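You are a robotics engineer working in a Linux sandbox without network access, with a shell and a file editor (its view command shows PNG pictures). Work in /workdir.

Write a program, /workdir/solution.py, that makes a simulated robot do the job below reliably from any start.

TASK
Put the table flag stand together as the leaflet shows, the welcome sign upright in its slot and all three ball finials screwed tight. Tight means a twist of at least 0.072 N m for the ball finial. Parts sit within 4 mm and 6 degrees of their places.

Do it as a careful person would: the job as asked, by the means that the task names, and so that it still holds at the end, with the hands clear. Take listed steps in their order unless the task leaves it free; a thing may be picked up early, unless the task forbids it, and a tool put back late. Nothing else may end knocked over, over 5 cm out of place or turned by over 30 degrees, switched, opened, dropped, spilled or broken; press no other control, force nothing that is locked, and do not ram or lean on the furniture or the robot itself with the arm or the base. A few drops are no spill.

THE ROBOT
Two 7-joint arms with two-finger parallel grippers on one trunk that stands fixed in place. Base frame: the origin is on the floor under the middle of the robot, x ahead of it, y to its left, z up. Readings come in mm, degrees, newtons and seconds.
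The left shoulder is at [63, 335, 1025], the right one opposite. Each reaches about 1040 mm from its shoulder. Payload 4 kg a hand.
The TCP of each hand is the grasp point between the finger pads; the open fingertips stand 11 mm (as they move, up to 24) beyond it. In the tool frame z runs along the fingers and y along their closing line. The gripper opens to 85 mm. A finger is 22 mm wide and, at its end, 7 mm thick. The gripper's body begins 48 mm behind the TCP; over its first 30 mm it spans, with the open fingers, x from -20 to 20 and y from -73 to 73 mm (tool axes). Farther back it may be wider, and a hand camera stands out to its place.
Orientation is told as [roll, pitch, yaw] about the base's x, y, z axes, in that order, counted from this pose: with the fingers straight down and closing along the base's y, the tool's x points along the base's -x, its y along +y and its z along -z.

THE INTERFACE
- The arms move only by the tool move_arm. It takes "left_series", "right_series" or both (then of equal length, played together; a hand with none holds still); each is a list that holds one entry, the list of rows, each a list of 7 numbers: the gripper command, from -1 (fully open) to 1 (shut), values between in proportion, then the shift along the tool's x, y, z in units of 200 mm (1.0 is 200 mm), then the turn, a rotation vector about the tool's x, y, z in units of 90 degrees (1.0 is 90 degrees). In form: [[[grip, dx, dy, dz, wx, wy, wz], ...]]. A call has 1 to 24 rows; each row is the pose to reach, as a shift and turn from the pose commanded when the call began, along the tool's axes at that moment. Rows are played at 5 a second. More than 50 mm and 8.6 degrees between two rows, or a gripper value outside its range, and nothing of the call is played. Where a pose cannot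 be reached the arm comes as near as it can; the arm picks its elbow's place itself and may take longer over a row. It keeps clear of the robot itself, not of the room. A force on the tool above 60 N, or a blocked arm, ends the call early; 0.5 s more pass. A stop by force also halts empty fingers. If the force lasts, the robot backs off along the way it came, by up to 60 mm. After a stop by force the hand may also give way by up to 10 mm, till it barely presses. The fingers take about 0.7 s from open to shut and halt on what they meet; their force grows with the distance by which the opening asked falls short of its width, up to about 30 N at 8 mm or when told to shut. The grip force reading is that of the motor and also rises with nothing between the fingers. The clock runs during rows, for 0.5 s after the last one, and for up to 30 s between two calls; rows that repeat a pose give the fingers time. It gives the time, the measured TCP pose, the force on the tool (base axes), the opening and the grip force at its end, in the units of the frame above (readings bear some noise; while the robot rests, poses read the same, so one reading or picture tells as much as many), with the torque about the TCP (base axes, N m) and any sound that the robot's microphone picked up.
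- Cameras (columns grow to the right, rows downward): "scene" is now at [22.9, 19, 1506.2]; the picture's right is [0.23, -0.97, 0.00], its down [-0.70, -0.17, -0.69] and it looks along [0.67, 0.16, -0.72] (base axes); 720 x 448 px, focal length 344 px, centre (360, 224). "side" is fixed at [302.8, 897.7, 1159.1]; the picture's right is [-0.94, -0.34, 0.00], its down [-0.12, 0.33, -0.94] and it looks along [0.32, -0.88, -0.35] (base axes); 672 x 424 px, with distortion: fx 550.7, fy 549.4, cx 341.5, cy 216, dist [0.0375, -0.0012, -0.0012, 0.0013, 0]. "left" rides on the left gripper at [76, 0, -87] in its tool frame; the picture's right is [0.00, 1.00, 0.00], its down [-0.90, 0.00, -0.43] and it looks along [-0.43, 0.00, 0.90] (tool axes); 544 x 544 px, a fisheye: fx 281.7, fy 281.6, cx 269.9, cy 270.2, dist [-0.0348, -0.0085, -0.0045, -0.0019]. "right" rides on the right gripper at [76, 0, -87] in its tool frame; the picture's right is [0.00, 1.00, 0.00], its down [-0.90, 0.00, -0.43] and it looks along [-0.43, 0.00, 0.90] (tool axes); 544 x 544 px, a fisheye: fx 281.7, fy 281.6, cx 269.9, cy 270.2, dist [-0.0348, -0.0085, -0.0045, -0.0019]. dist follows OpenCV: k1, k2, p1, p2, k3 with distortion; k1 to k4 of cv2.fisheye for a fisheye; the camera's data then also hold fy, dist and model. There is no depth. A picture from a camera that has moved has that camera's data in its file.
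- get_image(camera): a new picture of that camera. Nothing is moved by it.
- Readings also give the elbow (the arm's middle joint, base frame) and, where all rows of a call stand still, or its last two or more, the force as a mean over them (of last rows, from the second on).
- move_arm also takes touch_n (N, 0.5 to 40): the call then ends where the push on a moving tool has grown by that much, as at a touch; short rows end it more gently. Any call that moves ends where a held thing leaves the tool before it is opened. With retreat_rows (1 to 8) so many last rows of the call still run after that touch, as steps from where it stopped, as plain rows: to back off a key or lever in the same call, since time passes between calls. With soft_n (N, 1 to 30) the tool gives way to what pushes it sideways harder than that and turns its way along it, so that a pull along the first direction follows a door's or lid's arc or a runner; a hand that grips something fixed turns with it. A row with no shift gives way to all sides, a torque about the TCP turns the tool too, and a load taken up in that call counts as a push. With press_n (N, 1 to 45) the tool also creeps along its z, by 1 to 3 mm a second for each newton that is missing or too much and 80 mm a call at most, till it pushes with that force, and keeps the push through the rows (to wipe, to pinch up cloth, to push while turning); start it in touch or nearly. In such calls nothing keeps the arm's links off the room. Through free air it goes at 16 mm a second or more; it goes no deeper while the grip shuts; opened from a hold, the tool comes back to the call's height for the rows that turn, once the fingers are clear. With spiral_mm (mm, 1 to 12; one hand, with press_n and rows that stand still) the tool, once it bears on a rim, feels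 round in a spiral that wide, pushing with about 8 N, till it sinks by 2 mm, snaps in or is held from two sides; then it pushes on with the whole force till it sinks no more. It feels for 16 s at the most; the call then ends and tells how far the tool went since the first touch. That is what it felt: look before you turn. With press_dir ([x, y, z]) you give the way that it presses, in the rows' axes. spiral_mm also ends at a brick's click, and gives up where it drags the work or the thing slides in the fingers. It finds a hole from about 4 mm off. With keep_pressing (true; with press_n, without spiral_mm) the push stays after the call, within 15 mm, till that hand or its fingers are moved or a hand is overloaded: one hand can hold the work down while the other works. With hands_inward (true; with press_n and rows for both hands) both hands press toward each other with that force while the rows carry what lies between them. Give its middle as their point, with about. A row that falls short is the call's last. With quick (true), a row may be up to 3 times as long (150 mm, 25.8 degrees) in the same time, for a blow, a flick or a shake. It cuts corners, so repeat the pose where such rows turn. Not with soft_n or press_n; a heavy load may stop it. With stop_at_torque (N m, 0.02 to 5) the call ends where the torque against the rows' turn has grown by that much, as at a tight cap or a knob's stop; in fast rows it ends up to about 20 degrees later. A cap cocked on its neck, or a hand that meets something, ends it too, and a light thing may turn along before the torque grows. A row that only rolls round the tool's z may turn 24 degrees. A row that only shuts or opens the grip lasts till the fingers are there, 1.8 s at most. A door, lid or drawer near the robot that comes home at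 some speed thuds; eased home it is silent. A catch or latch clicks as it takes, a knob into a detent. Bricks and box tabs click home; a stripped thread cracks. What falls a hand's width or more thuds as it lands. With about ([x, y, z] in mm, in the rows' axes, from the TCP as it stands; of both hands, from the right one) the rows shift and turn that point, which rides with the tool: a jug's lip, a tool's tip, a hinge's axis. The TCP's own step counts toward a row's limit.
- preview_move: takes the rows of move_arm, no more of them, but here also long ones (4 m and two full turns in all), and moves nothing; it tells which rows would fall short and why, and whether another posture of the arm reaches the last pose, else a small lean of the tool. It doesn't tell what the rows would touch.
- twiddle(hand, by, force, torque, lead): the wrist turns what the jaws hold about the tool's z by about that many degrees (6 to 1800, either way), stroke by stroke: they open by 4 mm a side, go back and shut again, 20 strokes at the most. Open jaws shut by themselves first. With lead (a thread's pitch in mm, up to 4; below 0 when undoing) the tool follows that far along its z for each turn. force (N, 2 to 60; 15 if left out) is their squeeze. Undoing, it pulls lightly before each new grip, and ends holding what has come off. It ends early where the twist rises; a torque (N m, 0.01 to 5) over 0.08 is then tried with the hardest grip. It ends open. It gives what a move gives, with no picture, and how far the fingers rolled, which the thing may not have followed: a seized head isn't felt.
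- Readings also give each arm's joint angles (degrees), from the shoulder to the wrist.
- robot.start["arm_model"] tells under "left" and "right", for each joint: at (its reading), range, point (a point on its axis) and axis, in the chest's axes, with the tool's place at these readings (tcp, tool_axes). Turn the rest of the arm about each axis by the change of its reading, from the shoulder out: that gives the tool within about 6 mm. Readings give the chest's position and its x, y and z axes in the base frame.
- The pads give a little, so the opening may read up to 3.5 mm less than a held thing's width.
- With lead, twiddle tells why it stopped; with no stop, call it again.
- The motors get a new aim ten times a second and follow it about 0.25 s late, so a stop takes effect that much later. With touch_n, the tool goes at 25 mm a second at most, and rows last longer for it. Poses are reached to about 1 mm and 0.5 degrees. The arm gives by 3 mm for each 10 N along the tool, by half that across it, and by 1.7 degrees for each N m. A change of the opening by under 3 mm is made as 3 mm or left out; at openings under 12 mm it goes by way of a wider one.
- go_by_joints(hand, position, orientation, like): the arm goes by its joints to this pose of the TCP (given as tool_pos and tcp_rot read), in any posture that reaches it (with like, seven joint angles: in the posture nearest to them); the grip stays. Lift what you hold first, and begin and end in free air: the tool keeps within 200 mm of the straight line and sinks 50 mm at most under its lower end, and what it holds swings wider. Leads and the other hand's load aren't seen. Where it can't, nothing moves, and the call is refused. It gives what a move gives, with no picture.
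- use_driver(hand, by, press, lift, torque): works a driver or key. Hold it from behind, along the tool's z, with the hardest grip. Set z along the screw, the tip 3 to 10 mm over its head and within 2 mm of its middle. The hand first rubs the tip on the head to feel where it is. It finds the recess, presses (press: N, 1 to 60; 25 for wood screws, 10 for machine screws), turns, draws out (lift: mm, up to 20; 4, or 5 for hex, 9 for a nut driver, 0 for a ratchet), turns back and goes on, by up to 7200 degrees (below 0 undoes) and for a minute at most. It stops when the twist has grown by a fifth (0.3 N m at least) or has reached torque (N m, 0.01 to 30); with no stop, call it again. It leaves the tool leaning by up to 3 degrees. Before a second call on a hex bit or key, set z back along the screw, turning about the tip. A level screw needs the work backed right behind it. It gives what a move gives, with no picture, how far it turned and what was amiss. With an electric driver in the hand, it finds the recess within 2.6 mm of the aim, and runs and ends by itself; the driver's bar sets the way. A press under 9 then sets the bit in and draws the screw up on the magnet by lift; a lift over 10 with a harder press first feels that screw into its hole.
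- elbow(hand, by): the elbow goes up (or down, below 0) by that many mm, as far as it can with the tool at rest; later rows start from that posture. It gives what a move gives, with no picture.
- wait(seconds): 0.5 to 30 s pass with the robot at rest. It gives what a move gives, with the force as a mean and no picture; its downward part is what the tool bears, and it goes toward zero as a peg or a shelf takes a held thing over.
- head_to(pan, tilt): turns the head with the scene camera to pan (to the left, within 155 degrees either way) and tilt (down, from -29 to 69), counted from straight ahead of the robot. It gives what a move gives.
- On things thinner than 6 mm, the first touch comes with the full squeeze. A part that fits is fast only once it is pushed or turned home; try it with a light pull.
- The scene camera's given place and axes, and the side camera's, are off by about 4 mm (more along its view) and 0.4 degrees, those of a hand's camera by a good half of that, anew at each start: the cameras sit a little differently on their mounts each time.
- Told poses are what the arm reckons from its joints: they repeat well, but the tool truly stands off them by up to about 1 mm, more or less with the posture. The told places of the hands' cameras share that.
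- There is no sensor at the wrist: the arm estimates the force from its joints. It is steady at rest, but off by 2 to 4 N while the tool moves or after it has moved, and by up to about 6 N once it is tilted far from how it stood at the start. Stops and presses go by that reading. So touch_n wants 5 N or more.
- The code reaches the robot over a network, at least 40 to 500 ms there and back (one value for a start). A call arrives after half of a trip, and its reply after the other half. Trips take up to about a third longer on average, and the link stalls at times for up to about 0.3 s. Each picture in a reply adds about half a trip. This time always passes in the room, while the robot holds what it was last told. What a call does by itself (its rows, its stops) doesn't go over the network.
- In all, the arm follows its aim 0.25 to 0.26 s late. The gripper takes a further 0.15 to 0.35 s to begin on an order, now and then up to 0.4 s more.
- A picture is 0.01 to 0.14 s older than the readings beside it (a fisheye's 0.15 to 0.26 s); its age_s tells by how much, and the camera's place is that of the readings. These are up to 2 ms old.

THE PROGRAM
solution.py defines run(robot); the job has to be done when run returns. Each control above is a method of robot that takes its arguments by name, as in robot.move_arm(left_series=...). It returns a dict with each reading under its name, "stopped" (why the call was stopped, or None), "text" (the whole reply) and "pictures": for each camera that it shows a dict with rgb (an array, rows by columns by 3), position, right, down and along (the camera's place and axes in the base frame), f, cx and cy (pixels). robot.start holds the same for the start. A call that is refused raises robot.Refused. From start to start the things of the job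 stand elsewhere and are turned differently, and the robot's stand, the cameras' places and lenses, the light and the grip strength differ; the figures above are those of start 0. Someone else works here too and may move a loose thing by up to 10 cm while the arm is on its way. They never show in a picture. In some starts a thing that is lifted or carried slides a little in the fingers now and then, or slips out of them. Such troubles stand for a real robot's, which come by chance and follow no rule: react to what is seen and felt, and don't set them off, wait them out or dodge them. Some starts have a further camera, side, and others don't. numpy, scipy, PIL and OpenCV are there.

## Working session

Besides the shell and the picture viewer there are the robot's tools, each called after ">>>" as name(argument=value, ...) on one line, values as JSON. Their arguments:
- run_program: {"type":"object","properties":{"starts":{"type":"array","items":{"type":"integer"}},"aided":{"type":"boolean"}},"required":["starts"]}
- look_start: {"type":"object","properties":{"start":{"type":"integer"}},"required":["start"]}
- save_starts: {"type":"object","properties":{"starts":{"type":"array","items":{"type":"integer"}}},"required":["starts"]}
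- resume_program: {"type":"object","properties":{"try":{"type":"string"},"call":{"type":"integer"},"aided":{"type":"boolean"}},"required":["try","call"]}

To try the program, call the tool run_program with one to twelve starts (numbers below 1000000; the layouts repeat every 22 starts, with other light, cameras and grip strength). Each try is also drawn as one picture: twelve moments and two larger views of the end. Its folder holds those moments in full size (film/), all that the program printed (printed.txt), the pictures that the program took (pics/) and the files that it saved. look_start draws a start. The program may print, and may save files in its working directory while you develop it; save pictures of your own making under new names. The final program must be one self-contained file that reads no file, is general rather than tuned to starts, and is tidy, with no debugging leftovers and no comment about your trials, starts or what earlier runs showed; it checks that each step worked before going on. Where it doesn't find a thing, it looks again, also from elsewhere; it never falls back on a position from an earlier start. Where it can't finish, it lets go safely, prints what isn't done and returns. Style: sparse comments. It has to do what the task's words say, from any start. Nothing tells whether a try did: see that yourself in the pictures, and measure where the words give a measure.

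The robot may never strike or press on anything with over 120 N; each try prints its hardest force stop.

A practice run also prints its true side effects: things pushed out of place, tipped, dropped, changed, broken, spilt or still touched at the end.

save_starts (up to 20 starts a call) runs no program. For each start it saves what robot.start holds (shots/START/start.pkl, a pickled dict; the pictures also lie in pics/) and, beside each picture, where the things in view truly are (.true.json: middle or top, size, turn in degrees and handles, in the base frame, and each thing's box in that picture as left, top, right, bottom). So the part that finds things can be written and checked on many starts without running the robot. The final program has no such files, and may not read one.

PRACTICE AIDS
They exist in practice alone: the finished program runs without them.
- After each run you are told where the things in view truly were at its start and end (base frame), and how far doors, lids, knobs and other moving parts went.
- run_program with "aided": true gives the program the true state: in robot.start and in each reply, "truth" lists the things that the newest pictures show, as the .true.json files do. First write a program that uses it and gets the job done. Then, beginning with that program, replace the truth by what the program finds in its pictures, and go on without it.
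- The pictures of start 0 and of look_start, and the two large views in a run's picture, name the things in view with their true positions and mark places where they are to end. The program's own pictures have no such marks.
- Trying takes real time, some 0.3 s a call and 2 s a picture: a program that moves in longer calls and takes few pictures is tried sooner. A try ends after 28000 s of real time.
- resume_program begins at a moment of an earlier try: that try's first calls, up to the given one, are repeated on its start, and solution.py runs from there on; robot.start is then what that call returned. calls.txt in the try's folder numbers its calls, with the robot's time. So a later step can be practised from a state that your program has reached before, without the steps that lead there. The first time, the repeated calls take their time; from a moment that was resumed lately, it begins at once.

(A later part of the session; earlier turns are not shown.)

```bash
cd /workdir; cat dev/b_boxes.py dev/b_shapes.py
```

```text
# ------------------------------------------------------------------- boxes

NOTHING = np.empty((0, 4, 4))


def box(x, y, z):
    """An oriented box: a pose whose last row holds the half sizes."""
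    low, high = np.sort(np.array([x, y, z], float)).T
    B = pose((low + high) / 2)
    B[3, :3] = (high - low) / 2
    return B


def placed(T, boxes):
    out = np.array(boxes, float).reshape(-1, 4, 4)
    out[:, :3] = T[:3, :3] @ out[:, :3]
    out[:, :3, 3] += T[:3, 3]
    return out


def grid(*axes):
    return np.stack(np.meshgrid(*axes, indexing="ij"), -1).reshape(-1, len(axes))


def beads(boxes):
    """Spheres (x, y, z, radius) that fill the boxes."""
    out = [np.empty((0, 4))]
    for B in boxes:
        radius = B[3, :3].min()
        room = B[3, :3] - radius
        counts = np.ceil(2 * room / max(1.3 * radius, 6) - 0.05).astype(int) + 1
        P = apply(B, grid(*[np.linspace(-r, r, n) for r, n in zip(room, counts)]))
        out.append(np.column_stack([P, np.full(len(P), radius)]))
    return np.vstack(out)


def carried(T, spheres):
    """The spheres, or points, at each of the poses T."""
    P = spheres[:, :3] @ T[:, :3, :3].transpose(0, 2, 1) + T[:, None, :3, 3]
    return np.concatenate([P, np.broadcast_to(spheres[:, 3:], (*P.shape[:2], spheres.shape[1] - 3))], 2)


def dots(points):
    return np.concatenate([points, 0 * points[..., :1]], -1)


def clearance(spheres, boxes, enough=40.0):
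    """Least distance to the boxes for each row of spheres; below 0 inside one."""
    S = spheres.reshape(-1, 4)
    least = np.full(len(S), float(enough))
    for B in boxes:
        reach = np.abs(B[:3, :3]) @ B[3, :3] + enough
        near = np.flatnonzero(np.abs(S[:, 2] - B[2, 3]) < reach[2] + S[:, 3])
        near = near[(np.abs(S[near, :2] - B[:2, 3]) < reach[:2] + S[near, 3:]).all(1)]
        out = np.abs((S[near, :3] - B[:3, 3]) @ B[:3, :3]) - B[3, :3]
        d = np.linalg.norm(np.maximum(out, 0), axis=1) + np.minimum(out.max(1), 0)
        least[near] = np.minimum(least[near], d - S[near, 3])
    return least.reshape(spheres.shape[:2]).min(1, initial=enough)


def hidden(eye, points, boxes, slack=0.3):
    """Which of the points lie behind a box as seen from eye."""
    R, half = boxes[:, :3, :3], boxes[:, None, 3, :3]
    origin = (eye - boxes[:, None, :3, 3]) @ R
    way = (points - eye) @ R + 1e-9
    a, b = (-half - origin) / way, (half - origin) / way
    enter, leave = np.minimum(a, b).max(2), np.maximum(a, b).min(2)
    end = 1 - slack / np.linalg.norm(points - eye, axis=1)
    return ((enter < leave) & (enter > 0) & (enter < end)).any(0)


def fingertip(opening):
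    """How far the fingers end beyond the TCP."""
    return np.sqrt(57.15 ** 2 - (opening / 2 - 4.9) ** 2) - 32.05


def hand_boxes(opening):
    inner, tip = opening / 2, fingertip(opening)
    outer = 63 + 0.13 * opening
    fingers = [((-11, 11), (inner, inner + 7), (tip - 37, tip)),
               ((-11, 11), (inner, inner + 13), (tip - 44, tip - 6)),
               ((-19, 19), (inner + 2, inner + 31), (tip - 68, tip - 42)),
               ((-19, 19), (inner + 8, (inner + 31 + outer) / 2), (tip - 82, tip - 55)),
               ((-19, 19), (25, outer), (-78 - 0.15 * opening, -52))]
    return np.array([box(x, side * np.array(y), z) for x, y, z in fingers for side in (1, -1)] + [
        box((-20, 20), (-42, 42), (-104, -48)), box((-38, 38), (-38, 38), (-225, -98)),
        box((-47, 47), (-47, 47), (-356, -190)), box((-58, -28), (-20, 20), (-121, -81)),
        box((35, 79), (-46, 46), (-170, -134)), box((35, 68), (-6, 6), (-124, -103)),
        box((65, 99), (-16, 16), (-116, -82))])


def finger_beads(opening):
    boxes = hand_boxes(opening)[:4]
    corners = [apply(B, grid((-1, 1), (-1, 1), (1,)) * B[3, :3]) for B in boxes]
    return np.vstack([beads(boxes), dots(np.vstack(corners))])


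def palm_beads(opening):
    return beads(hand_boxes(opening)[4:])


def hand_beads(opening):
    return np.vstack([finger_beads(opening), palm_beads(opening)])


# ------------------------------------------------------------------ shapes

TABLE = 740.0
UPRIGHT = np.eye(3)
ROLLS = range(0, 360, 15)


def block(x, y, z):
    return grid(x, y, z).astype(float)


def drum(radius, z, x=0.0, y=0.0):
    ring = radius * np.array([level(a) for a in range(0, 360, 12)])
    return np.vstack([ring + (x, y, height) for height in z])


def ball(radius, z):
    return np.vstack([drum(radius * np.cos(a), [z + radius * np.sin(a)]) for a in np.linspace(-1.5, 1.5, 17)])


def diamond(half_x, half_z, y):
    return vec((-half_x, 0, 0), (0, 0, half_z), (half_x, 0, 0), (0, 0, -half_z)) + (36, y, 0)


class Shape:
    """Convex solids and flat marks for the edge fit, coloured probes for the search.

    rests lists the ways it can stand or lie, as (axes, height of the origin over the table);
    play is how far it may be off such a rest, in mm and degrees. Edges under floor lie in shadow.
    """

    def __init__(self, solids, probes=(), rests=(), marks=(), play=(0.5, 0.1), floor=-np.inf):
        self.solids, self.probes, self.rests, self.marks = solids, probes, rests, marks
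        self.play, self.floor = play, floor
        self.boxes = np.array([box(*zip(V.min(0), V.max(0))) for _, V in solids])
        self.corners = np.vstack([V for _, V in solids])
        self.middle = (self.corners.min(0) + self.corners.max(0)) / 2
        self.grasps = []


class Grasps:
    """Ways to pinch a shape at one width, each given as (point, closing line, approach, depth, cost).

    The fingertips end depth past the point; bite is the least that they must reach below it
    where a surface is in their way, and sink takes them on into touch with it. The hand camera is best on
    the side that camera points to. With a slew, the fingers come in that many degrees askew and turn the
    thing as they shut.
    """

    def __init__(self, shape, width, opening, ways, camera, bite=6.0, sink=0.0, shut=0.0, slews=()):
        self.width, self.opening, self.bite, self.sink, self.shut, self.slew = width, opening, bite, sink, shut, 0.0
        rows = [(pose(point - (fingertip(width) - depth) * unit(z), frame(z, side * np.cross(y, z))), depth, cost)
                for point, y, z, depth, cost in ways for side in (1, -1)]
        T, depth, cost = map(np.array, zip(*rows))
        hand, body = hand_boxes(width + 2), np.vstack([beads(shape.boxes), dots(shape.corners)])
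        hand[:, 3, 0] += 1.5
        free = clearance(carried(np.linalg.inv(T), body), hand, 2) > -1
        self.T, self.depth, self.cost = T[free], depth[free], (cost - T[:, :3, 0] @ camera)[free]
        shape.grasps.append(self)
        for slew, side in grid(slews, (1, -1)):
            askew = copy.copy(self)
            askew.slew, askew.opening = side * slew, opening + 0.5 * slew
            shape.grasps.append(askew)


def around_axis(heights, slopes, best):
    return [(height * Z, level(roll + 90), rot(level(roll + 90), -slope) @ -Z, 11, abs(slope - best) / 30)
            for height in heights for slope in slopes for roll in ROLLS]


def base_shape():
    return Shape(
        [("white", block((-120, 120), (-37.5, 37.5), (0, 8))), ("white", block((-120, 120), (-9.5, 37.5), (8, 30))),
         ("brass", block((-53.2, 53.2), (-29.8, -19.6), (8, 16)))],
        [("white", grid((-112, -60, -30, 30, 60, 112), (-3, 31), (30,))),
         ("white", grid((-110, -75, 75, 110), (-31,), (8,))),
         ("-white", np.vstack([grid((-135, 135), (-25, 0, 25), (15,)), grid((-100, 0, 100), (-50, 55), (15,))])),
         ("brass", grid((-40, 0, 40), (-29, -21), (15,)))],
        [(UPRIGHT, 0)],
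        [("crease", block((-120, 120), y, (z,))) for y, z in (((-37.8, -9.5), 8), ((-9.5, 37.4), 30))]
        + [("dark", drum(4.7, [30.0], *hole[:2])) for hole in HOLES], floor=1)


def sign_shape():
    shape = Shape(
        [("blue", block((-49.7, 49.7), (-1.9, 1.9), (0, 36)))],
        [("blue", np.vstack([grid(np.linspace(-46, 46, 7), (0,), (29, 34)), grid((-47, 47), (0,), (12, 21))])),
         ("-blue", np.vstack([grid((-57, 57), (0,), (12, 30)), grid((-35, 0, 35), (-9, 9), (44,))]))],
        [(UPRIGHT, 8), (UPRIGHT, 0), (rot(X, 90), 2)], play=(1, 1))
    Grasps(shape, 4, 12, [(vec(x, 0, z), Y, rot(Y, lean) @ -Z, 7, abs(x) / 25 + abs(lean) / 40 + z / 4)
                          for x in (-40, -20, 0, 20, 40) for z in (30, 34) for lean in range(-75, 76, 15)], 0 * Z)
    Grasps(shape, 36, 46, [(vec(x, 0, 18), Z, rot(Z, lean) @ Y * side, 3, abs(lean) / 20)
                           for x in (-33, 33) for side in (1, -1) for lean in range(-30, 31, 10)],
           0 * Z, bite=0.4, sink=2)
    return shape


def mast_shape(extra):
    steps = [(8.9, 21, 25), (6, 25, 75 + extra), (3.4, 75 + extra, 127 + extra), (2.35, 127 + extra, 137 + extra)]
    pin = np.vstack([drum(3.9, [0]), drum(4.7, (1, 21))])
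    slope = 2.9 / (52 + extra)
    shape = Shape([("brass", pin)] + [("brass", drum(r, z)) for r, *z in steps],
                  [("brass", grid((0,), (0,), np.linspace(24, 130 + extra, 14))),
                   ("-brass", grid((0,), (0,), (150 + extra, 160 + extra, 170 + extra)))],
                  [(UPRIGHT, 7), (rot(Y, 90 + np.degrees(slope)), 8.9 + 23 * slope)], play=(1, 1.5))
    Grasps(shape, 12, 26, around_axis([58], (35, 45, 60, 75, 90, 105), 45)
           + [(*way[:4], 8) for way in around_axis((38, 64 + extra), (45, 70, 90, 110, 135), 45)], -1.5 * Z, bite=5)
    return shape


def finial_shape():
    shape = Shape(
        [("brass", drum(7, (0, 8))), ("brass", drum(8.4, (8, 13.4))), ("brass", ball(8.9, BALL))],
        [("brass", np.vstack([grid((0,), (-4, 4), (2, 8)), grid((0,), (-6.5, 0, 6.5), (13, 21)), [(0, 0, 27)]])),
         ("-brass", np.vstack([grid((0,), (-10, 10), (1, 5)), grid((0,), (-13, 13), (21,)), -6 * Z, 35 * Z]))],
        [(rot(Y, 88), 8), (UPRIGHT, 0)], play=(0.7, 3))
    Grasps(shape, 18, 28, around_axis([BALL], (45, 60, 75, 90, 105, 120, 135), 60), -Z, slews=(15, 30))
    Grasps(shape, 30, 38, [(15 * Z + aside * level(roll + 90), Z, level(roll), 6, 6 + abs(aside) / 2)
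                           for roll in ROLLS for aside in (-5, 0, 5)], 0 * Z, bite=2.5, slews=(15, 30))
    return shape


def flag_shape(colour, mark):
    halves = [np.array([(x, y, s * z) for x, z in ((6, 0), (66, 0), (77.6, 27.5), (6, 27.5)) for y in (-0.8, 0.8)])
              for s in (1, -1)]
    cloth = (colour, np.vstack([grid((0, 14, 58), (0,), (-22, 0, 22)), grid((36, 70), (0,), (-23, 23)),
                                grid((0,), (-5, 5), (-22, 22))]))
    emblem = (mark, diamond(10.5, 12, 0))
    around = ("-" + colour, np.vstack([grid((-13,), (0,), (-15, 15)), grid((15, 65), (0,), (-35, 35)), [(76, 0, 0)]]))
    shape = Shape([(colour, drum(7, (-27.5, 27.5)))] + [(colour, half) for half in halves],
                  [emblem, cloth, around] if colour == "white" else [cloth, emblem, around],
                  [(UPRIGHT, 27.5), (UPRIGHT, 41.5), (rot(Y, 4.7) @ rot(X, 90), 7), (rot(X, 90), 17)],
                  [(c, diamond(*size, y)) for c, size in ((mark, (14.3, 16.4)), ("-" + mark, (6.2, 7.1)))
                   for y in (-0.85, 0.85)], play=(5, 10))
    both = (1, -1)
    Grasps(shape, 1.6, 16, [(vec(x, 0, 17 * s), Y, rot(Y, lean) @ Z * -s, 9, x / 30 + abs(lean) / 40)
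                            for x in (23, 30, 44) for s in both for lean in range(-75, 76, 15)]
           + [(vec(59 + abs(z) / 3, 0, z), Y, rot(Y, lean) @ -X, 9, 7 + abs(lean) / 40)
              for z in (-18, -9, 0, 9, 18) for lean in range(-60, 61, 15)],
           -0.7 * X, slews=(15, 30))
    Grasps(shape, 55, 63, [(vec(x, 0, 0), Z, rot(Z, lean) @ Y * s, 8, x / 10 + abs(lean) / 12)
                           for x in (21, 26, 32, 40, 49, 58) for s in both for lean in range(-50, 51, 10)],
           -0.7 * X, bite=2.8, shut=47, slews=(8, 15, 30))
    Grasps(shape, 14, 20, [(vec(0, 0, z), rot(Z, s * tilt) @ X, rot(Z, s * tilt) @ rot(X, lean) @ Y * -s,
                            (tilt / 8 - 11 * abs(np.sin(np.radians(lean)))) / np.cos(np.radians(lean)),
                            7 + abs(lean) / 15 + abs(tilt - 20) / 10 + abs(z) / 15)
                           for z in (-12, 0, 12) for s in both for tilt in (15, 20, 30, 45)
                           for lean in range(-30, 31, 15)], 0 * Z, bite=1.5, slews=(15,))
    return shape


def flag_holder_shape():
    inside = np.vstack([grid((-47, 47), np.linspace(-95, 95, 5), (14,)), grid((-24, 0, 24), (-95, 95), (14,))])
    outside = inside + 13 * np.sign(inside) * (np.abs(inside) == (47, 95, -1))
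    pegs = [("peg", drum(3, (14, 42), -34, y)) for y in (-70, 0, 70)]
    return Shape([("board", block((-52.5, 52.5), (-100, 100), (0, 14))), *pegs],
                 [("board", inside), ("-board", outside)], [(UPRIGHT, 0)])


def leaflet_shape():
    R = rot(X, -25)
    shape = Shape([("white", block((-210, 210), (0, 2), (0, 294)) @ R.T)],
                  [("white", np.vstack([grid(np.linspace(-200, 200, 9), (0,), (6, 20)),
                                        grid((-203, 203), (0,), (50, 90, 130))]) @ R.T),
                   ("-white", np.vstack([grid((-222, 222), (0,), (10, 50, 90)) @ R.T,
                                         grid(np.linspace(-200, 200, 7), (-12,), (0,))]))],
                  [(UPRIGHT, 0)], play=(0.5, 0.5))
    shape.boxes = placed(pose(R=R), box((-210, 210), (0, 250), (0, 294)))
    return shape


HOLES = [vec(x, 14.1, 30) for x in (-90, 0, 90)]
SLOT = vec(0, -24.7, 16)
BALL = 21.0
# Under the mast's top: the middle of the flag's sleeve, and the foot of a finial that is set on
SLEEVE, ENGAGED = 34.5, 2.0
THREAD, PITCH = 5.0, 0.8
BASE, SIGN, FINIAL, LEAFLET = base_shape(), sign_shape(), finial_shape(), leaflet_shape()
SHORT_MAST, TALL_MAST, FLAG_HOLDER = mast_shape(0), mast_shape(35), flag_holder_shape()
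PINK_FLAG, RED_FLAG, WHITE_FLAG = flag_shape("pink", "white"), flag_shape("red", "white"), flag_shape("white", "blue")
SIGN_HOLDER = Shape([("board", block((-60, 60), (-18, 18), (0, 8))), ("board", block((-55, 55), (-7, 7), (8, 16)))])
MAST_HOLDER = Shape([("board", block((-100, 100), (-35, 35), (0, 28)))])
OPEN_HAND = Shape([("dark", apply(B, block((-1, 1), (-1, 1), (-1, 1)) * B[3, :3])) for B in hand_boxes(50)])


class Part:
    """A thing on the table, or riding on a host: another part or a hand."""

    def __init__(self, name, shape, T=None):
        self.name, self.shape, self.host, self.local = name, shape, None, T

    @property
    def T(self):
        return self.host.T @ self.local if self.host else self.local

    @T.setter
    def T(self, T):
        self.local = inv(self.host.T) @ T if self.host else T

    def rides_on(self, other):
        return self is other or isinstance(self.host, Part) and self.host.rides_on(other)

    def hand_to(self, host):
        T, self.host = self.T, host
        self.T = T

    @property
    def boxes(self):
        return NOTHING if self.local is None else placed(self.T, self.shape.boxes)

    @property
    def middle(self):
        return apply(self.T, self.shape.middle)


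def top_of(mast):
    return mast.shape.corners[:, 2].max()
```

```bash
cd /workdir; cat dev/c_vision.py
```

```text
# ------------------------------------------------------------------ vision

AREA = vec((470, -430), (1000, 640))
FALLEN = vec(40, 40)  # the play of a part that has fallen onto other things
# log(red / green) and log(green / blue), counted from those of the table's wood
HUES = {"wood": (0.01, 0.05), "white": (-0.14, -0.18), "brass": (0.15, 0.58), "red": (0.75, -0.06),
        "pink": (0.28, -0.33), "blue": (-0.46, -0.5)}


def ramp(v, low, high):
    return np.clip((v - low) / (high - low), 0, 1)


def in_area(P):
    return ((P[..., :2] > AREA[0]) & (P[..., :2] < AREA[1])).all(-1)


class Picture:
    """A hand camera's picture; blockers are the robot's own boxes in it."""

    def __init__(self, data, tool, blockers):
        self.tool, self.blockers, self.told = tool, blockers, vec(*data["position"])
        self.eye, self.axes = self.told, np.column_stack([data[k] for k in ("right", "down", "along")])
        self.f, self.centre, self.dist = data["f"], vec(data["cx"], data["cy"]), data["dist"]
        self.rgb = cv2.GaussianBlur(np.float32(data["rgb"]), (0, 0), 0.7)
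        r, g, b = np.log(self.rgb + 6).transpose(2, 0, 1)
        self.tones = np.dstack([r - g, g - b, g])
        self.pixels = grid(np.arange(2, self.rgb.shape[0], 4), np.arange(2, self.rgb.shape[1], 4))[:, ::-1]
        self.rays = self.ray(self.pixels)
        self.open = np.linalg.norm(self.pixels - self.centre, axis=1) < 1.02 * self.f
        self.maps = {}
        self.mask(blockers)

    def mask(self, boxes):
        """Counts the pixels that show these boxes as unseen."""
        self.open = self.open & ~hidden(self.eye, self.eye + 2000 * self.rays, boxes)
        self.free = np.kron(self.open.reshape(self.rgb.shape[0] // 4, -1), np.ones((4, 4), bool))
        self.free[[0, -1]] = self.free[:, [0, -1]] = False
        return self

    def bend(self, theta):
        return theta * (1 + theta ** 2 * np.polyval(self.dist[::-1], theta ** 2))

    def project(self, P):
        d = (P - self.eye) @ self.axes
        r = np.hypot(d[..., 0], d[..., 1]) + 1e-9
        theta = np.minimum(np.arctan2(r, d[..., 2]), 1.4)
        return self.centre + d[..., :2] * (self.f * self.bend(theta) / r)[..., None]

    def ray(self, uv):
        d = (uv - self.centre) / self.f
        angles = np.linspace(0, 1.4, 100)
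        theta = np.interp(np.linalg.norm(d, axis=1), self.bend(angles), angles)[:, None]
        return np.hstack([unit(d) * np.sin(theta), np.cos(theta)]) @ self.axes.T

    def at_height(self, rays, z):
        return self.eye + rays * ((z - self.eye[2]) / np.minimum(rays[:, 2], -1e-3))[:, None]

    def index(self, uv):
        u, v = np.moveaxis(np.clip(np.rint(uv), 0, vec(*self.free.shape[::-1]) - 1).astype(int), -1, 0)
        return v, u

    def table_tones(self):
        tones = self.tones[self.index(self.pixels[self.open & in_area(self.at_height(self.rays, TABLE))])]
        return tones[np.linalg.norm(tones[:, :2] - np.median(tones[:, :2], 0), axis=1) < 0.08]

    def develop(self, wood, lens_offset):
        self.eye = self.told + self.tool[:3, :3] @ lens_offset
        a, b, light = (self.tones - np.float32(wood)).transpose(2, 0, 1)
        distance = np.array([np.hypot(a - hue[0], b - hue[1]) for hue in HUES.values()])
        weight = np.exp((distance.min(0) - distance) / 0.07)
        maps = dict(zip(HUES, weight / weight.sum(0)))
        maps["white"] *= ramp(light, -0.9, -0.45)
        maps["dark"] = ramp(-light, 0.25, 0.85)
        maps["board"] = cv2.GaussianBlur(maps["wood"] * ramp(light + 3 * b, -0.4, 0.8), (0, 0), 1)
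        maps["peg"] = ramp(-light, -0.4, 0.6)
        self.maps = maps

    def shade(self, colour, uv, exact=False):
        image = self.maps[colour.lstrip("-")]
        value = sample(image, uv) if exact else image[self.index(uv)]
        return 1 - value if colour[0] == "-" else value


def sample(image, uv):
    return cv2.remap(image, np.float32(uv), None, cv2.INTER_LINEAR, borderMode=cv2.BORDER_REPLICATE)


def agreement(colour, P, pictures, unseen=0.0):
    total, count = 0.3 * unseen, 0.3
    for picture in pictures:
        uv = picture.project(P)
        free = picture.free[picture.index(uv)]
        total, count = total + free * picture.shade(colour, uv), count + free
    return total / count


def likeness(shape, poses, pictures, unseen=0.0):
    """How well the colours at the shape's probes suit each of the poses, from 0 to 1."""
    scores = [agreement(colour, carried(poses, probes), pictures, unseen).mean(1) for colour, probes in shape.probes]
    return scores[0] ** 0.8 * np.prod(np.add(scores[1:], 0.15) / 1.15, 0) ** 0.7


def scatter(shape, poses, sigma, rng):
    """The poses, shaken about the shape's middle by sigma (x, y, z, and turns about them)."""
    noise = rng.normal(0, sigma, (len(poses), 6))
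    out = poses.copy()
    out[:, :3, :3] = from_rotvec(noise[:, 3:]) @ poses[:, :3, :3]
    out[:, :3, 3] += noise[:, :3] + (poses[:, :3, :3] - out[:, :3, :3]) @ shape.middle
    return out


def guesses(shape, play, pictures, scenery, rng, count):
    """Resting poses that put one of the shape's probes where the pictures agree on its colour."""
    colour, probes = shape.probes[0]
    rests = np.array([pose((0, 0, TABLE + z), R) for R, z in shape.rests])
    T = scatter(shape, rests[rng.integers(len(rests), size=600)], vec(0, 0, *play, play[1], 0) / 2, rng)
    T[:, 2, 3] += 2 * np.maximum(0, TABLE - 3 - carried(T, shape.corners)[..., 2].min(1))
    pins = carried(T, probes)[np.arange(len(T)), rng.integers(len(probes), size=len(T))]
    which, spots = [np.empty(0, int)], [np.empty((0, 3))]
    for picture in pictures:
        rays = picture.rays[picture.open & (picture.shade(colour, picture.pixels) > 0.5)]
        if len(rays):
            which.append(rng.integers(len(T), size=3000))
            spots.append(picture.at_height(rays[rng.integers(len(rays), size=3000)], pins[which[-1], 2]))
    which, spots = np.concatenate(which), np.vstack(spots)
    possible = in_area(spots) & (clearance(dots(spots[:, None]), scenery, 4) > 3)
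    weight = possible * agreement(colour, spots, pictures) ** 3
    if weight.sum() < 1:
        return NOTHING
    _, cell, crowd = np.unique(np.floor(spots / 20), axis=0, return_inverse=True, return_counts=True)
    weight /= crowd[cell] + 10
    chosen = rng.choice(len(spots), count, p=weight / weight.sum())
    turns = np.tile(np.eye(4), (count, 1, 1))
    turns[:, :3, :3], turns[:, :3, 3] = spin(Z, rng.uniform(0, 360, count)), spots[chosen]
    return turns @ shifted(T[which[chosen]], -pins[which[chosen]])


def distinct(shape, poses, scores, apart, count):
    """Indices of the best poses that differ from each other by more than apart."""
    marks = carried(poses, shape.probes[0][1][[0, -1]])
    keep, left = [], np.argsort(-scores)
    while len(left) and len(keep) < count:
        keep.append(left[0])
        left = left[np.linalg.norm(marks[left] - marks[left[0]], axis=2).max(1) > apart]
    return keep


def climb(shape, poses, pictures, sigma, rng, count):
    """The count best distinct poses, each improved by shrinking random steps."""
    scores = likeness(shape, poses, pictures)
    for scale, keep in zip((1, 0.8, 0.6, 0.45, 0.3, 0.2, 0.12), (10, 8, 6, 4, 3, 2, 2)):
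        best = distinct(shape, poses, scores, 10, keep * count)
        poses = np.repeat(poses[best], 240 // keep, 0)
        poses = scatter(shape, poses, scale * sigma * (np.arange(len(poses)) % (240 // keep) > 0)[:, None], rng)
        scores = likeness(shape, poses, pictures).reshape(len(best), -1)
        poses, scores = poses[scores.argmax(1) + scores.shape[1] * np.arange(len(best))], scores.max(1)
    return poses[distinct(shape, poses, scores, 10, count)]


def outline(shape, eye, spacing):
    """The shape's visible edges as (colour, points, tangents, outward normals) in its own frame."""
    pieces, cones, out = [*shape.solids, *shape.marks], [], []
    for _, V in pieces:
        W = (V - eye) @ frame(V.mean(0) - eye, vec(0.6, 0.5, 0.4))
        ring = V[cv2.convexHull(np.float32(100 * W[:, :2] / np.maximum(W[:, 2:], 1)), returnPoints=False).ravel()]
        edge = np.roll(ring, -1, 0) - ring
        cones.append((ring, edge, np.cross(edge, unit(ring - eye))))
    for i, ((colour, _), (ring, edge, normal)) in enumerate(zip(pieces, cones)):
        length = np.linalg.norm(normal, axis=1) + 1e-9
        ends = np.cumsum(length)
        at = np.arange(spacing / 2, ends[-1], spacing)
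        k = np.searchsorted(ends, at)
        P, N = ring[k] + edge[k] * (1 - (ends[k] - at) / length[k])[:, None], unit(normal[k])
        keep = ~hidden(eye, P, shape.boxes[[c != colour or i >= len(shape.solids) for c, _ in shape.solids]])
        keep &= P[:, 2] > shape.floor
        for j, (c, _) in enumerate(shape.solids):
            if c == colour and j != i:
                keep &= ((P + 0.5 * N - eye) @ cones[j][2].T > 0).any(1)
        if keep.any():
            out.append((colour, P[keep], unit(edge[k][keep]), N[keep]))
    return out


def edges(picture, part, blockers, reach):
    """Rows of (point, pixels per mm across the edge, pixels to the edge found, its strength)."""
    eye = apply(inv(part.T), picture.eye)
    steps = np.arange(-reach - 2, reach + 2.01, 0.5)
    rows = [np.empty((0, 8))]
    for colour, P, T, N in outline(part.shape, eye, 3.5 * norm(eye - part.shape.middle) / picture.f):
        P, T, N = apply(part.T, P), T @ part.T[:3, :3].T, N @ part.T[:3, :3].T
        uv = picture.project(P)
        seen = picture.free[picture.index(uv)] & ~hidden(picture.eye, P, blockers) & (P[:, 2] > TABLE - 3)
        if not seen.any():
            continue
        P, T, N, uv = P[seen], T[seen], N[seen], uv[seen]
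        across = unit((picture.project(P + 0.1 * T) - uv) @ [[0, 1], [-1, 0]])
        gain = 10 * ((picture.project(P + 0.1 * N) - uv) * across).sum(1, keepdims=True)
        line = uv[:, None] + steps[:, None] * (across * np.sign(gain))[:, None]
        rgb, gate = sample(picture.rgb, line), 0.6
        if colour != "crease":
            shade = picture.shade(colour, line, True)
            gate = np.clip(0.3 + shade[:, :-6] - shade[:, 6:], 0, 1)
        contrast = np.linalg.norm(rgb[:, 2:-4] - rgb[:, 4:-2], axis=2) / (rgb.mean((1, 2))[:, None] + 30)
        response = np.sqrt(contrast) * gate
        k = 1 + (response[:, 1:-1] / (1 + (steps[4:-4] / (1.5 * reach)) ** 2)).argmax(1)
        before, peak, after = (response[np.arange(len(P)), k + d] for d in (-1, 0, 1))
        offset = steps[k + 3] + 0.25 * np.clip((after - before) / (2 * peak - before - after + 1e-6), -1, 1)
        strength = np.minimum(peak / 0.3, 1) * (peak >= np.maximum(before, after))
        rows.append(np.column_stack([P, N * np.abs(gain), offset, strength]))
    return np.vstack(rows)


def fit(parts, priors, pictures, scenery, reaches=(8, 6, 4, 3, 2, 2), play=(0.2, 1.5)):
    """Fits the parts' poses on their hosts to the edges; a prior is (frame, sigma along and about its axes).

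    play is how far the first picture's camera, and each other one, may be off its place. Blur may widen or
    narrow an outline, so that is left free too. Returns, for each part and picture, how many edge points
    were in view and how well they matched.
    """
    starts, eyes = [(part.local, part.T) for part in parts], [picture.eye for picture in pictures]
    shape, n = (len(parts), len(pictures)), 6 * len(parts)
    m = n + 3 * len(pictures)
    sigma = np.concatenate([s for _, s in priors] + [[play[j > 0]] * 3 for j in range(len(pictures))]
                           + [np.full(np.prod(shape), 0.5)]) + 1e-3
    x = np.zeros(len(sigma))
    for reach in reaches:
        found, J = [], []
        for part in parts:
            others = [scenery] + [other.boxes for other in parts if other is not part]
            for j, picture in enumerate(pictures):
                rows = edges(picture, part, np.concatenate(others + [picture.blockers]), reach)
                A = np.zeros((len(rows), len(x)))
                for i, (F, _) in enumerate(priors):
                    if part.rides_on(parts[i]):
                        moment = np.radians(np.cross(rows[:, :3] - apply(F, x[6 * i:6 * i + 3]), rows[:, 3:6]))
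                        A[:, 6 * i:6 * i + 6] = np.hstack([rows[:, 3:6] @ F[:3, :3], moment @ F[:3, :3]])
                A[:, n + 3 * j:n + 3 * j + 3] = -rows[:, 3:6]
                A[:, m + len(J)] = 1
                found.append(rows[:, 6:])
                J.append(A)
        J, (offset, strength) = np.vstack(J), np.vstack(found).T
        step = np.zeros(len(x))
        for scale in np.geomspace(reach, reach / 3, 5):
            weight = strength ** 2 / (1 + ((offset - J @ step) / scale) ** 2) ** 2 / 1.5 ** 2
            step = np.linalg.solve((J.T * weight) @ J + np.diag(sigma ** -2), J.T @ (weight * offset) - x / sigma ** 2)
        x[:m] += step[:m]
        for part, (F, _), (local, T), move in zip(parts, priors, starts, x[:n].reshape(-1, 6)):
            part.local = local @ inv(T) @ F @ pose(move[:3], from_rotvec(move[3:])) @ inv(F) @ T
        for j, picture in enumerate(pictures):
            picture.eye = eyes[j] + x[n + 3 * j:n + 3 * j + 3]
    for picture, eye in zip(pictures, eyes):
        picture.eye = eye
    match = np.split(strength / (1 + (offset - J @ step) ** 4), np.cumsum([len(f) for f in found])[:-1])
    return np.reshape([len(k) for k in match], shape), np.reshape([k.sum() for k in match], shape)


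def presence(part, pictures, scenery):
    """The share of the part's unhidden probes that show its colour; 1 if too few are in view."""
    colour, probes = next(group for group in part.shape.probes if group[0] == part.shape.solids[0][0])
    P, shades = apply(part.T, probes), []
    for picture in pictures:
        uv = picture.project(P)
        seen = picture.free[picture.index(uv)] & ~hidden(picture.eye, P, scenery)
        nearby = [picture.shade(colour, uv[seen] + d) for d in grid((-3, 0, 3), (-3, 0, 3))]
        shades += list(np.max(nearby, 0))
    return np.mean(shades) if len(shades) >= 0.7 * len(probes) else 1.0


def rate(shape, T, play, pictures, masked, scenery):
    """Fits a loose part from pose T; gives how well the pictures bear it out, from 0 to 1, and the pose."""
    part = Part("", shape, T)
    near = np.argsort([norm(picture.eye - part.middle) for picture in pictures])[:6]
    prior = pose(part.middle), vec(10, 10, *play, play[1], 15)
    seen, matched = fit([part], [prior], [pictures[i] for i in near], scenery, (5, 3, 2, 2), (0.8, 0.8))
    quality = matched.sum() / (seen.sum() + 15) * likeness(shape, part.T[None], [masked[i] for i in near], 0.6)[0]
    return np.sqrt(quality) * (clearance(dots(part.middle[None, None]), scenery, 1)[0] > -2), part.T


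def search(shape, pictures, scenery, decoys, rng, count, sure, slack, hints):
    """Where such parts rest, as (quality, pose), the best first; decoys are known things of their colours.

    Unless count of them reach the quality sure, loose parts are also sought leaning or lying on other things.
    """
    masked, found = [copy.copy(picture).mask(decoys) for picture in pictures], []
    for play, weight in [(np.multiply(shape.play, slack), 1.0)] + [(FALLEN, 0.9)] * bool(shape.grasps):
        poses = guesses(shape, play / slack, masked, scenery, rng, 5000)
        if len(poses):
            poses = climb(shape, poses, masked, np.minimum(vec(6, 6, *play, play[1], 12), 12), rng, 2 + 2 * count)
        rated = [rate(shape, T, play, pictures, masked, scenery) for T in (*poses, *hints)]
        ranked, found = sorted(found + [(weight * quality, T) for quality, T in rated], key=lambda f: -f[0]), []
        for quality, T in ranked:
            if quality > 0.12 and all(norm(apply(T, shape.middle) - apply(B, shape.middle)) > 15 for _, B in found):
                found.append((quality, T))
        if sum(quality > sure for quality, _ in found) >= count:
            break
    return found


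def realigned(part, prior, pictures, scenery, rng):
    """The pose, well beyond the prior's range if need be, whose outline best follows its colour's border."""
    (F, sigma), best, rims = prior, np.zeros(6), []
    for picture in pictures:
        eye = apply(inv(part.T), picture.eye)
        pixel = norm(eye - part.shape.middle) / picture.f
        for colour, P, _, N in outline(part.shape, eye, 5 * pixel):
            seen = ~hidden(picture.eye, apply(part.T, P), np.concatenate([scenery, picture.blockers]))
            if colour != "crease":
                rims.append((picture, colour, P[seen], pixel * N[seen]))
    for scale, width in ((2.5, 4), (1.2, 3), (0.6, 2), (0.3, 1.5)):
        x = np.vstack([best, best + rng.normal(0, scale, (400, 6))])
        moves = np.tile(np.eye(4), (len(x), 1, 1))
        moves[:, :3, 3], moves[:, :3, :3] = x[:, :3] * sigma[:3], from_rotvec(x[:, 3:] * sigma[3:])
        poses, score = F @ moves @ inv(F) @ part.T, -0.1 * (x ** 2).sum(1)
        for picture, colour, P, N in rims:
            inner, outer = (picture.project(carried(poses, P + side * width * N)) for side in (-1, 1))
            step = picture.shade(colour, inner) - picture.shade(colour, outer)
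            score += (step * picture.free[picture.index(inner)]).sum(1)
        best = x[score.argmax()]
    return poses[score.argmax()]


def swivelled(flag, pictures, scenery):
    """The flag's pose, turned about its sleeve if its edges and colours fit clearly better so."""
    def support(T):
        part = Part("", flag.shape, T)
        rows = np.vstack([edges(picture, part, np.concatenate([scenery, picture.blockers]), 5) for picture in pictures])
        return (rows[:, 7] / (1 + (rows[:, 6] / 2.5) ** 4) - 0.4).sum()

    turns = np.arange(-180, 180, 4)
    poses = flag.T @ np.array([pose(R=rot(Z, turn)) for turn in turns])
    scores = 100 * likeness(flag.shape, poses, pictures, 0.5) + [*map(support, poses)]
    return poses[(scores + 6 * (turns == 0) - np.abs(turns) / 30).argmax()]


def right_way_up(sign, pictures):
    """The sign's pose that has the lettering, which is lighter than the rest, in its upper half."""
    bands = apply(sign.T, grid(np.arange(-38, 39), (0,), (12, 24))).reshape(-1, 2, 3)
    lead = 0.0
    for picture in pictures:
        pixels = picture.index(picture.project(bands))
        lead += picture.free[pixels].all(1) @ np.diff(picture.tones[pixels][..., 2])[:, 0]
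    return sign.T if lead > 0 else sign.T @ pose(36 * Z, rot(Y, 180))


def track(parts, priors, pictures, scenery, doubted=None, other=None):
    """Fits the parts, and again with the doubted one at another pose, which is kept if it is clearly better."""
    starts = [part.local for part in parts]
    seen, matched = fit(parts, priors, pictures, scenery)
    if doubted:
        first, moved = [part.local for part in parts], [part.rides_on(doubted) for part in parts]
        for part, local in zip(parts, starts):
            part.local = local
        doubted.T = other
        seen_there, matched_there = fit(parts, priors, pictures, scenery, (5, 4, 3, 2, 2))
        if (matched_there - matched)[moved].sum() > 5 + 0.2 * max(0, (seen_there - seen)[moved].sum()):
            return seen_there, matched_there
        for part, local in zip(parts, first):
            part.local = local
    return seen, matched


def lens_offset(pictures, opening):
    """How far the camera sits off its told place, from where it sees the open fingers' pads."""
    pads = Shape([("dark", vec((-11, 0, 0), (8, 0, 0), (-11, 0, -30)) + (0, side * opening / 2, fingertip(opening)))
                  for side in (1, -1)])
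    rows = []
    for picture in map(copy.copy, pictures):
        picture.blockers, picture.free = NOTHING, np.ones_like(picture.free)
        part = Part("", pads, picture.tool)
        _, matched = fit([part], [(picture.tool, vec(5, 5, 5, 0, 0, 0))], [picture], NOTHING, (12, 8, 5, 3, 2, 2))
        rows.append((matched.sum(), *-(inv(picture.tool) @ part.T)[:3, 3]))
    return np.median(sorted(rows)[len(rows) // 3:], 0)[1:]
```

```bash
cd /workdir; cat dev/e_scene.py
```

```text
# ----------------------------------------------------------------- looking

LENS, SIGHT = vec(76, 0, -87), unit(vec(-0.43, 0, 0.903))
PAST_FINGERS = [rot(Y, 14) @ SIGHT, rot(Y, 34) @ SIGHT]
NARROW = 20.0
VIEWS = np.array([pose(R=tool_down(way + camera, lean, way)) for way in range(0, 360, 30)
                  for lean in (0, 15, 30, 45, 60, 74, 87) for camera in range(0, 360 if lean else 1, 90)])
TABLETOP = box((AREA[0, 0], 1500), (-1500, 700), (TABLE - 40, TABLE - 1))
SURROUNDS = np.array([box((-200, 110), (-250, 250), (0, 1560)), box((AREA[1, 0], 1500), (-1500, 700), (TABLE, 1100)),
                      box((AREA[0, 0], 1500), (-1500, AREA[0, 1] - 20), (TABLE, TABLE + 50))])
CHAIR_BACK = box((765, 1500), (55, 800), (TABLE - 200, 990))  # past the table's left end, counted from the last thing
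UNSEEN = np.array([box(*AREA.T, (TABLE, 925)), box((860, 1000), AREA[:, 1], (TABLE, 1020))])


def aimed(T, target, sight):
    """The poses T, shifted so that target lies at sight from the hand camera."""
    return shifted(T, target - T[..., :3, :3] @ (LENS + sight) - T[..., :3, 3])


class Scene(Rig):
    """What is known of the things on the table, and the looks that keep it true."""

    def __init__(self, robot):
        super().__init__(robot)
        self.cameras = {}
        self.leaflet, self.base, self.sign = Part("leaflet", LEAFLET), Part("base", BASE), Part("welcome sign", SIGN)
        self.masts = [Part("tall mast", TALL_MAST), Part("short mast", SHORT_MAST), Part("short mast", SHORT_MAST)]
        self.flags = [Part("pink flag", PINK_FLAG), Part("red flag", RED_FLAG), Part("white flag", WHITE_FLAG)]
        self.finials = [Part("ball finial", FINIAL) for _ in range(3)]
        self.holders = [Part("sign holder", SIGN_HOLDER), Part("mast holder", MAST_HOLDER),
                        Part("flag holder", FLAG_HOLDER)]
        self.pieces = [self.sign, *self.masts, *self.flags, *self.finials]
        self.parts = [self.leaflet, self.base, *self.pieces, *self.holders]

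    def scenery(self, *ignored):
        return np.concatenate([NOTHING] + [part.boxes for part in self.parts if part not in ignored])

    def barriers(self, *ignored):
        return np.concatenate([SURROUNDS, [shifted(CHAIR_BACK, self.span[1] * Y)], self.scenery(*ignored)])

    def obstacles(self, arm):
        unseen = NOTHING if self.cameras and self.base.local is not None else UNSEEN
        return np.concatenate([[TABLETOP], unseen, self.barriers(arm.load), arm.other.boxes()])

    def widen_span(self, boxes):
        ys = np.append(beads(boxes)[:, 1], self.span)
        self.span = vec(ys.min(), ys.max())

    def ranked(self, costs, count):
        """Indices of the cheapest choices, shuffled a little once a step has failed."""
        order = np.argsort(costs + self.daring * self.rng.normal(size=len(costs)))[:count]
        return order[np.isfinite(costs[order])]

    def reach(self, arm, path):
        """Brings the arm to the path's first pose, in a posture that can follow the rest."""
        boxes = self.obstacles(arm)
        return arm.travel(arm.postures(path, boxes), boxes)

    def rest(self, arm):
        spot = (560, min(arm.out * 330, self.span[1] - 70), 1020) if arm.load else (430, arm.out * 450, 1050)
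        rests = [pose(spot, tool_down(way, 10)) for way in (0, -60 * arm.out, 60 * arm.out)]
        return any(max(gap(arm.T, T)) < 10 for T in rests) or any(self.reach(arm, [T]) for T in rests)

    def park(self, arm):
        if not (self.rest(arm) or self.rest(arm.other) and self.rest(arm)):
            raise Trouble(f"the {arm.side} arm finds no way back")

    def snap(self, arm):
        self.call("wait", seconds=0.5)
        data = self.robot.get_image(camera=arm.side)["pictures"][arm.side]
        picture = Picture(data, arm.T, np.concatenate([arm.boxes(), arm.other.boxes()]))
        if arm in self.cameras:
            picture.develop(*self.cameras[arm])
        return picture

    def snaps(self, arm):
        return [self.snap(arm), self.snap(arm.other)]

    def look(self, arm, points, slope, distance, others=(), ignored=(), keep_clear=NOTHING):
        """A picture of the points, from about that slope and from another side than the places in others."""
        target = points.mean(0)
        T = np.concatenate([aimed(VIEWS, target, k * distance * sight)
                            for k in (1, 1.25, 1.6) for sight in PAST_FINGERS])
        eyes = T[:, :3, 3] + T[:, :3, :3] @ LENS
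        way = unit(target - eyes)
        cost = (arm.strain(T) + 3 * np.linalg.norm(eyes - target, axis=1) / distance
                + ((np.degrees(np.arcsin(-way[:, 2])) - slope) / 14) ** 2
                + np.linalg.norm(T[:, :3, :3] - arm.T[:3, :3], axis=(1, 2)) / 3
                + np.maximum(0, arm.out * (arm.other.T[1, 3] - T[:, 1, 3])) / 15)
        for eye in others:
            cost += 6 * (way @ unit(target - eye)) ** 2
        near = self.ranked(cost, 500)
        boxes = np.concatenate([self.obstacles(arm), keep_clear])
        near = near[clearance(carried(T[near], hand_beads(NARROW)), boxes, 20) > 15][:120]
        screens = np.concatenate([self.scenery(*ignored), arm.other.boxes()])
        brass = self.scenery(*ignored, *(part for part in self.parts if part not in self.masts + self.finials))
        cost = cost[near] + [10 * hidden(eyes[i], points, screens).mean()
                             + 3 * hidden(eyes[i], 3 * points - 2 * eyes[i], brass).mean() for i in near]
        arm.open_to(NARROW)
        for i in near[self.ranked(cost, 25)]:
            if arm.travel(arm.postures([T[i]], boxes), boxes):
                return [self.snap(arm)]
        return []

    def close_ups(self, part, slopes=(70, 45)):
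        riders = self.guests(part)
        points = np.vstack([apply(part.T, part.shape.probes[0][1])] + [rider.middle for rider in riders])
        distance = 140 + 0.5 * np.ptp(part.shape.corners, axis=0).max()
        pictures = []
        for arm in self.arms[::1 if part.middle[1] > 0 else -1]:
            if not arm.load and len(pictures) < len(slopes):
                self.park(arm.other)
                for slope in slopes[len(pictures):]:
                    pictures += self.look(arm, points, slope, distance, [p.eye for p in pictures], [part, *riders])
        if not pictures:
            raise Trouble(f"there is no view of the {part.name}")
        return pictures

    def guests(self, host):
        return [part for guest in self.pieces if guest.host is host for part in (guest, *self.guests(guest))]

    def absent(self, part, pictures):
        return presence(part, pictures, self.scenery(part)) < 0.25

    def expect(self, parts, pictures):
        for part in parts:
            if self.absent(part, pictures):
                raise Trouble(f"the {part.name} isn't where it was")

    def lose(self, part):
        for lost in [part, *self.guests(part)]:
            lost.host = lost.local = None

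    def locate(self, kind, pictures, ignored=(), sure=0.4, slack=1.0):
        """Candidate places for loose parts of one kind, as (quality, pose), the best first."""
        shape, screens = kind[0].shape, [self.leaflet, *self.guests(kind[0])]
        colours, ignored = {shape.probes[0][0], shape.solids[0][0]}, [*kind, *ignored]
        decoys = [B for part in self.parts if part not in ignored
                  for B, (colour, _) in zip(part.boxes, part.shape.solids) if colour in colours or part in screens]
        return search(shape, pictures, self.scenery(*ignored), np.reshape(decoys, (-1, 4, 4)), self.rng, len(kind),
                      sure, slack, [part.T for part in kind if part.local is not None])

    def examine(self, part):
        """Finds a loose part anew from close by; gives the pictures, or none if it isn't to be seen there."""
        for _ in range(3):
            pictures, before = self.close_ups(part), part.middle
            found = [(quality - norm(apply(T, part.shape.middle) - before) / 1000, T)
                     for quality, T in self.locate([part], pictures, sure=0.55, slack=1.5) if quality > 0.3]
            if not found:
                break
            part.T = max(found, key=lambda f: f[0])[1]
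            if part is self.sign and part.T[2, 2] < 0.9:
                part.T = right_way_up(part, pictures)
            self.place_holders()
            if norm(part.middle - before) < 15:
                self.widen_span(part.boxes)
                return pictures
        return []

    def place_holders(self):
        def standing(part):
            return part.local is not None and not part.host and part.T[2, 2] > 0.9

        if standing(self.sign) and self.sign.T[2, 3] > TABLE + 4:
            self.holders[0].T = pose((*self.sign.T[:2, 3], TABLE), frame(Z, self.sign.T[:3, 0]))
        if all(map(standing, self.masts)):
            feet = np.array([mast.T[:3, 3] for mast in self.masts])
            line = np.linalg.svd(feet - feet.mean(0))[2][0]
            self.holders[1].T = pose((*feet.mean(0)[:2], TABLE), frame(Z, line))

    def overview(self):
        pictures, again = [], bool(self.cameras)
        for arm in self.arms:
            if arm.load:
                continue
            self.park(arm.other)
            own, rows = [], (420, 200) if arm.out > 0 else (-240, -20)
            for x, y, R in [(x, y, R) for x, R, order in ((740, tool_down(0, 25), 1), (590, tool_down(0, 25), -1),
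                                                          (600, tool_down(180, 12, 0), 1)) for y in rows[::order]]:
                shake = again * self.rng.uniform(-1, 1, 3)
                target = (x, y, TABLE + 10) + shake * (40, 70, 0)
                if self.reach(arm, [aimed(pose(R=rot(Z, 35 * shake[2]) @ R), target, 350 * SIGHT)]):
                    arm.open_to(85)
                    own.append(self.snap(arm))
            if own and arm not in self.cameras:
                wood = np.median(np.vstack([picture.table_tones() for picture in own]), 0)
                for picture in own:
                    picture.develop(wood, np.zeros(3))
                self.cameras[arm] = wood, lens_offset(own, 85)
                for picture in own:
                    picture.develop(*self.cameras[arm])
            pictures += own
        return pictures

    def survey(self):
        """Looks the table over and finds everything that lies loose on it."""
        pictures, doubtful = self.overview(), []
        loose = [part for part in (self.leaflet, self.base, *self.pieces, self.holders[2]) if not part.host]
        while loose:
            kind = [part for part in loose if part.shape is loose[0].shape]
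            found = self.locate(kind, pictures, loose)
            spare = [T for _, T in found[len(kind):]][:2]
            for part, (quality, T) in zip(kind, found + [(0, None)] * len(kind)):
                loose.remove(part)
                if quality < 0.4 and part in self.pieces:
                    doubtful.append((part, [lead for lead in (T, *spare) if lead is not None]))
                if T is not None or part in self.pieces:
                    part.local = T
            self.place_holders()
        self.widen_span(self.scenery(self.leaflet, *(part for part, _ in doubtful)))
        for part, leads in doubtful:
            for part.local in leads:
                if self.examine(part):
                    break
            else:
                part.local = None

    def find(self, part):
        """Looks closely at a loose part, and after anything near it that seems to have moved."""
        for attempt in range(3):
            pictures = [] if part.local is None else self.examine(part)
            if pictures:
                moved = [other for other in (self.base, *self.pieces) if other is not part and not other.host
                         and other.local is not None and self.absent(other, pictures)]
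                if attempt or all(map(self.examine, moved)):
                    return pictures
            self.survey()
        raise Trouble(f"the {part.name} isn't to be found")

    def chain(self, part):
        """The base, and all that stands on it at the part's place."""
        if part is self.base:
            return [part]
        return [self.base, part, *self.guests(part)] if part.host is self.base else self.chain(part.host)

    def prior(self, part):
        """Sets a part of the stand back in its seat, but for its play there, and gives that play."""
        R, p = part.local[:3, :3], part.local[:3, 3]
        if part is self.base:
            part.local, sigma = pose((*p[:2], TABLE), frame(Z, R[:, 0])), vec(2.5, 2.5, 1.2, 0.25, 0.25, 1.2)
        elif part is self.sign:
            part.local, sigma = pose(SLOT - 8 * Z, frame(Z, X * R[0, 0])), vec(1.5, 0.3, 0.3, 2, 0.3, 0.3)
        elif part in self.masts:
            hole = min(HOLES, key=lambda hole: norm(hole - p))
            R = frame(R[:, 2] * (1, 1, max(1, angle(R[:, 2], Z) / 3)), R[:, 0])
            part.local, sigma = pose(hole - 21 * R[:, 2], R), vec(0.5, 0.5, 0.5, 1.2, 1.2, 0)
        elif part in self.flags:
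            part.local = pose((top_of(part.host) - SLEEVE) * Z, frame(Z * R[2, 2], R[:, 0]))
            sigma = vec(0.4, 0.4, 0.3, 0.7, 0.7, 8)
        else:
            top = top_of(part.host) - ENGAGED
            part.local, sigma = pose(np.clip(p[2], top - THREAD, top) * Z), vec(0.2, 0.2, 1.5, 0.5, 0.5, 0)
        return part.T, sigma

    def inspect(self, part, pictures):
        """Fits the stand at the part's place to the pictures."""
        parts = self.chain(part)
        fit(parts, [*map(self.prior, parts)], pictures, self.scenery(*parts))
        for flag in set(parts) & set(self.flags):
            before, flag.T = flag.T, swivelled(flag, pictures, self.scenery(flag))
            if gap(before, flag.T)[1] > 1:
                fit(parts, [*map(self.prior, parts)], pictures, self.scenery(*parts))

    def review(self):
        """Looks the stand over; what no longer sits on it counts as lost."""
        pictures = self.find(self.base)
        for part in self.guests(self.base):
            if part.host is self.base:
                self.inspect(part, pictures)
            if part.host and self.absent(part, pictures):
                nearer = self.close_ups(part, (45, 25))
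                self.inspect(part, nearer)
                if self.absent(part, nearer):
                    self.lose(part)
```

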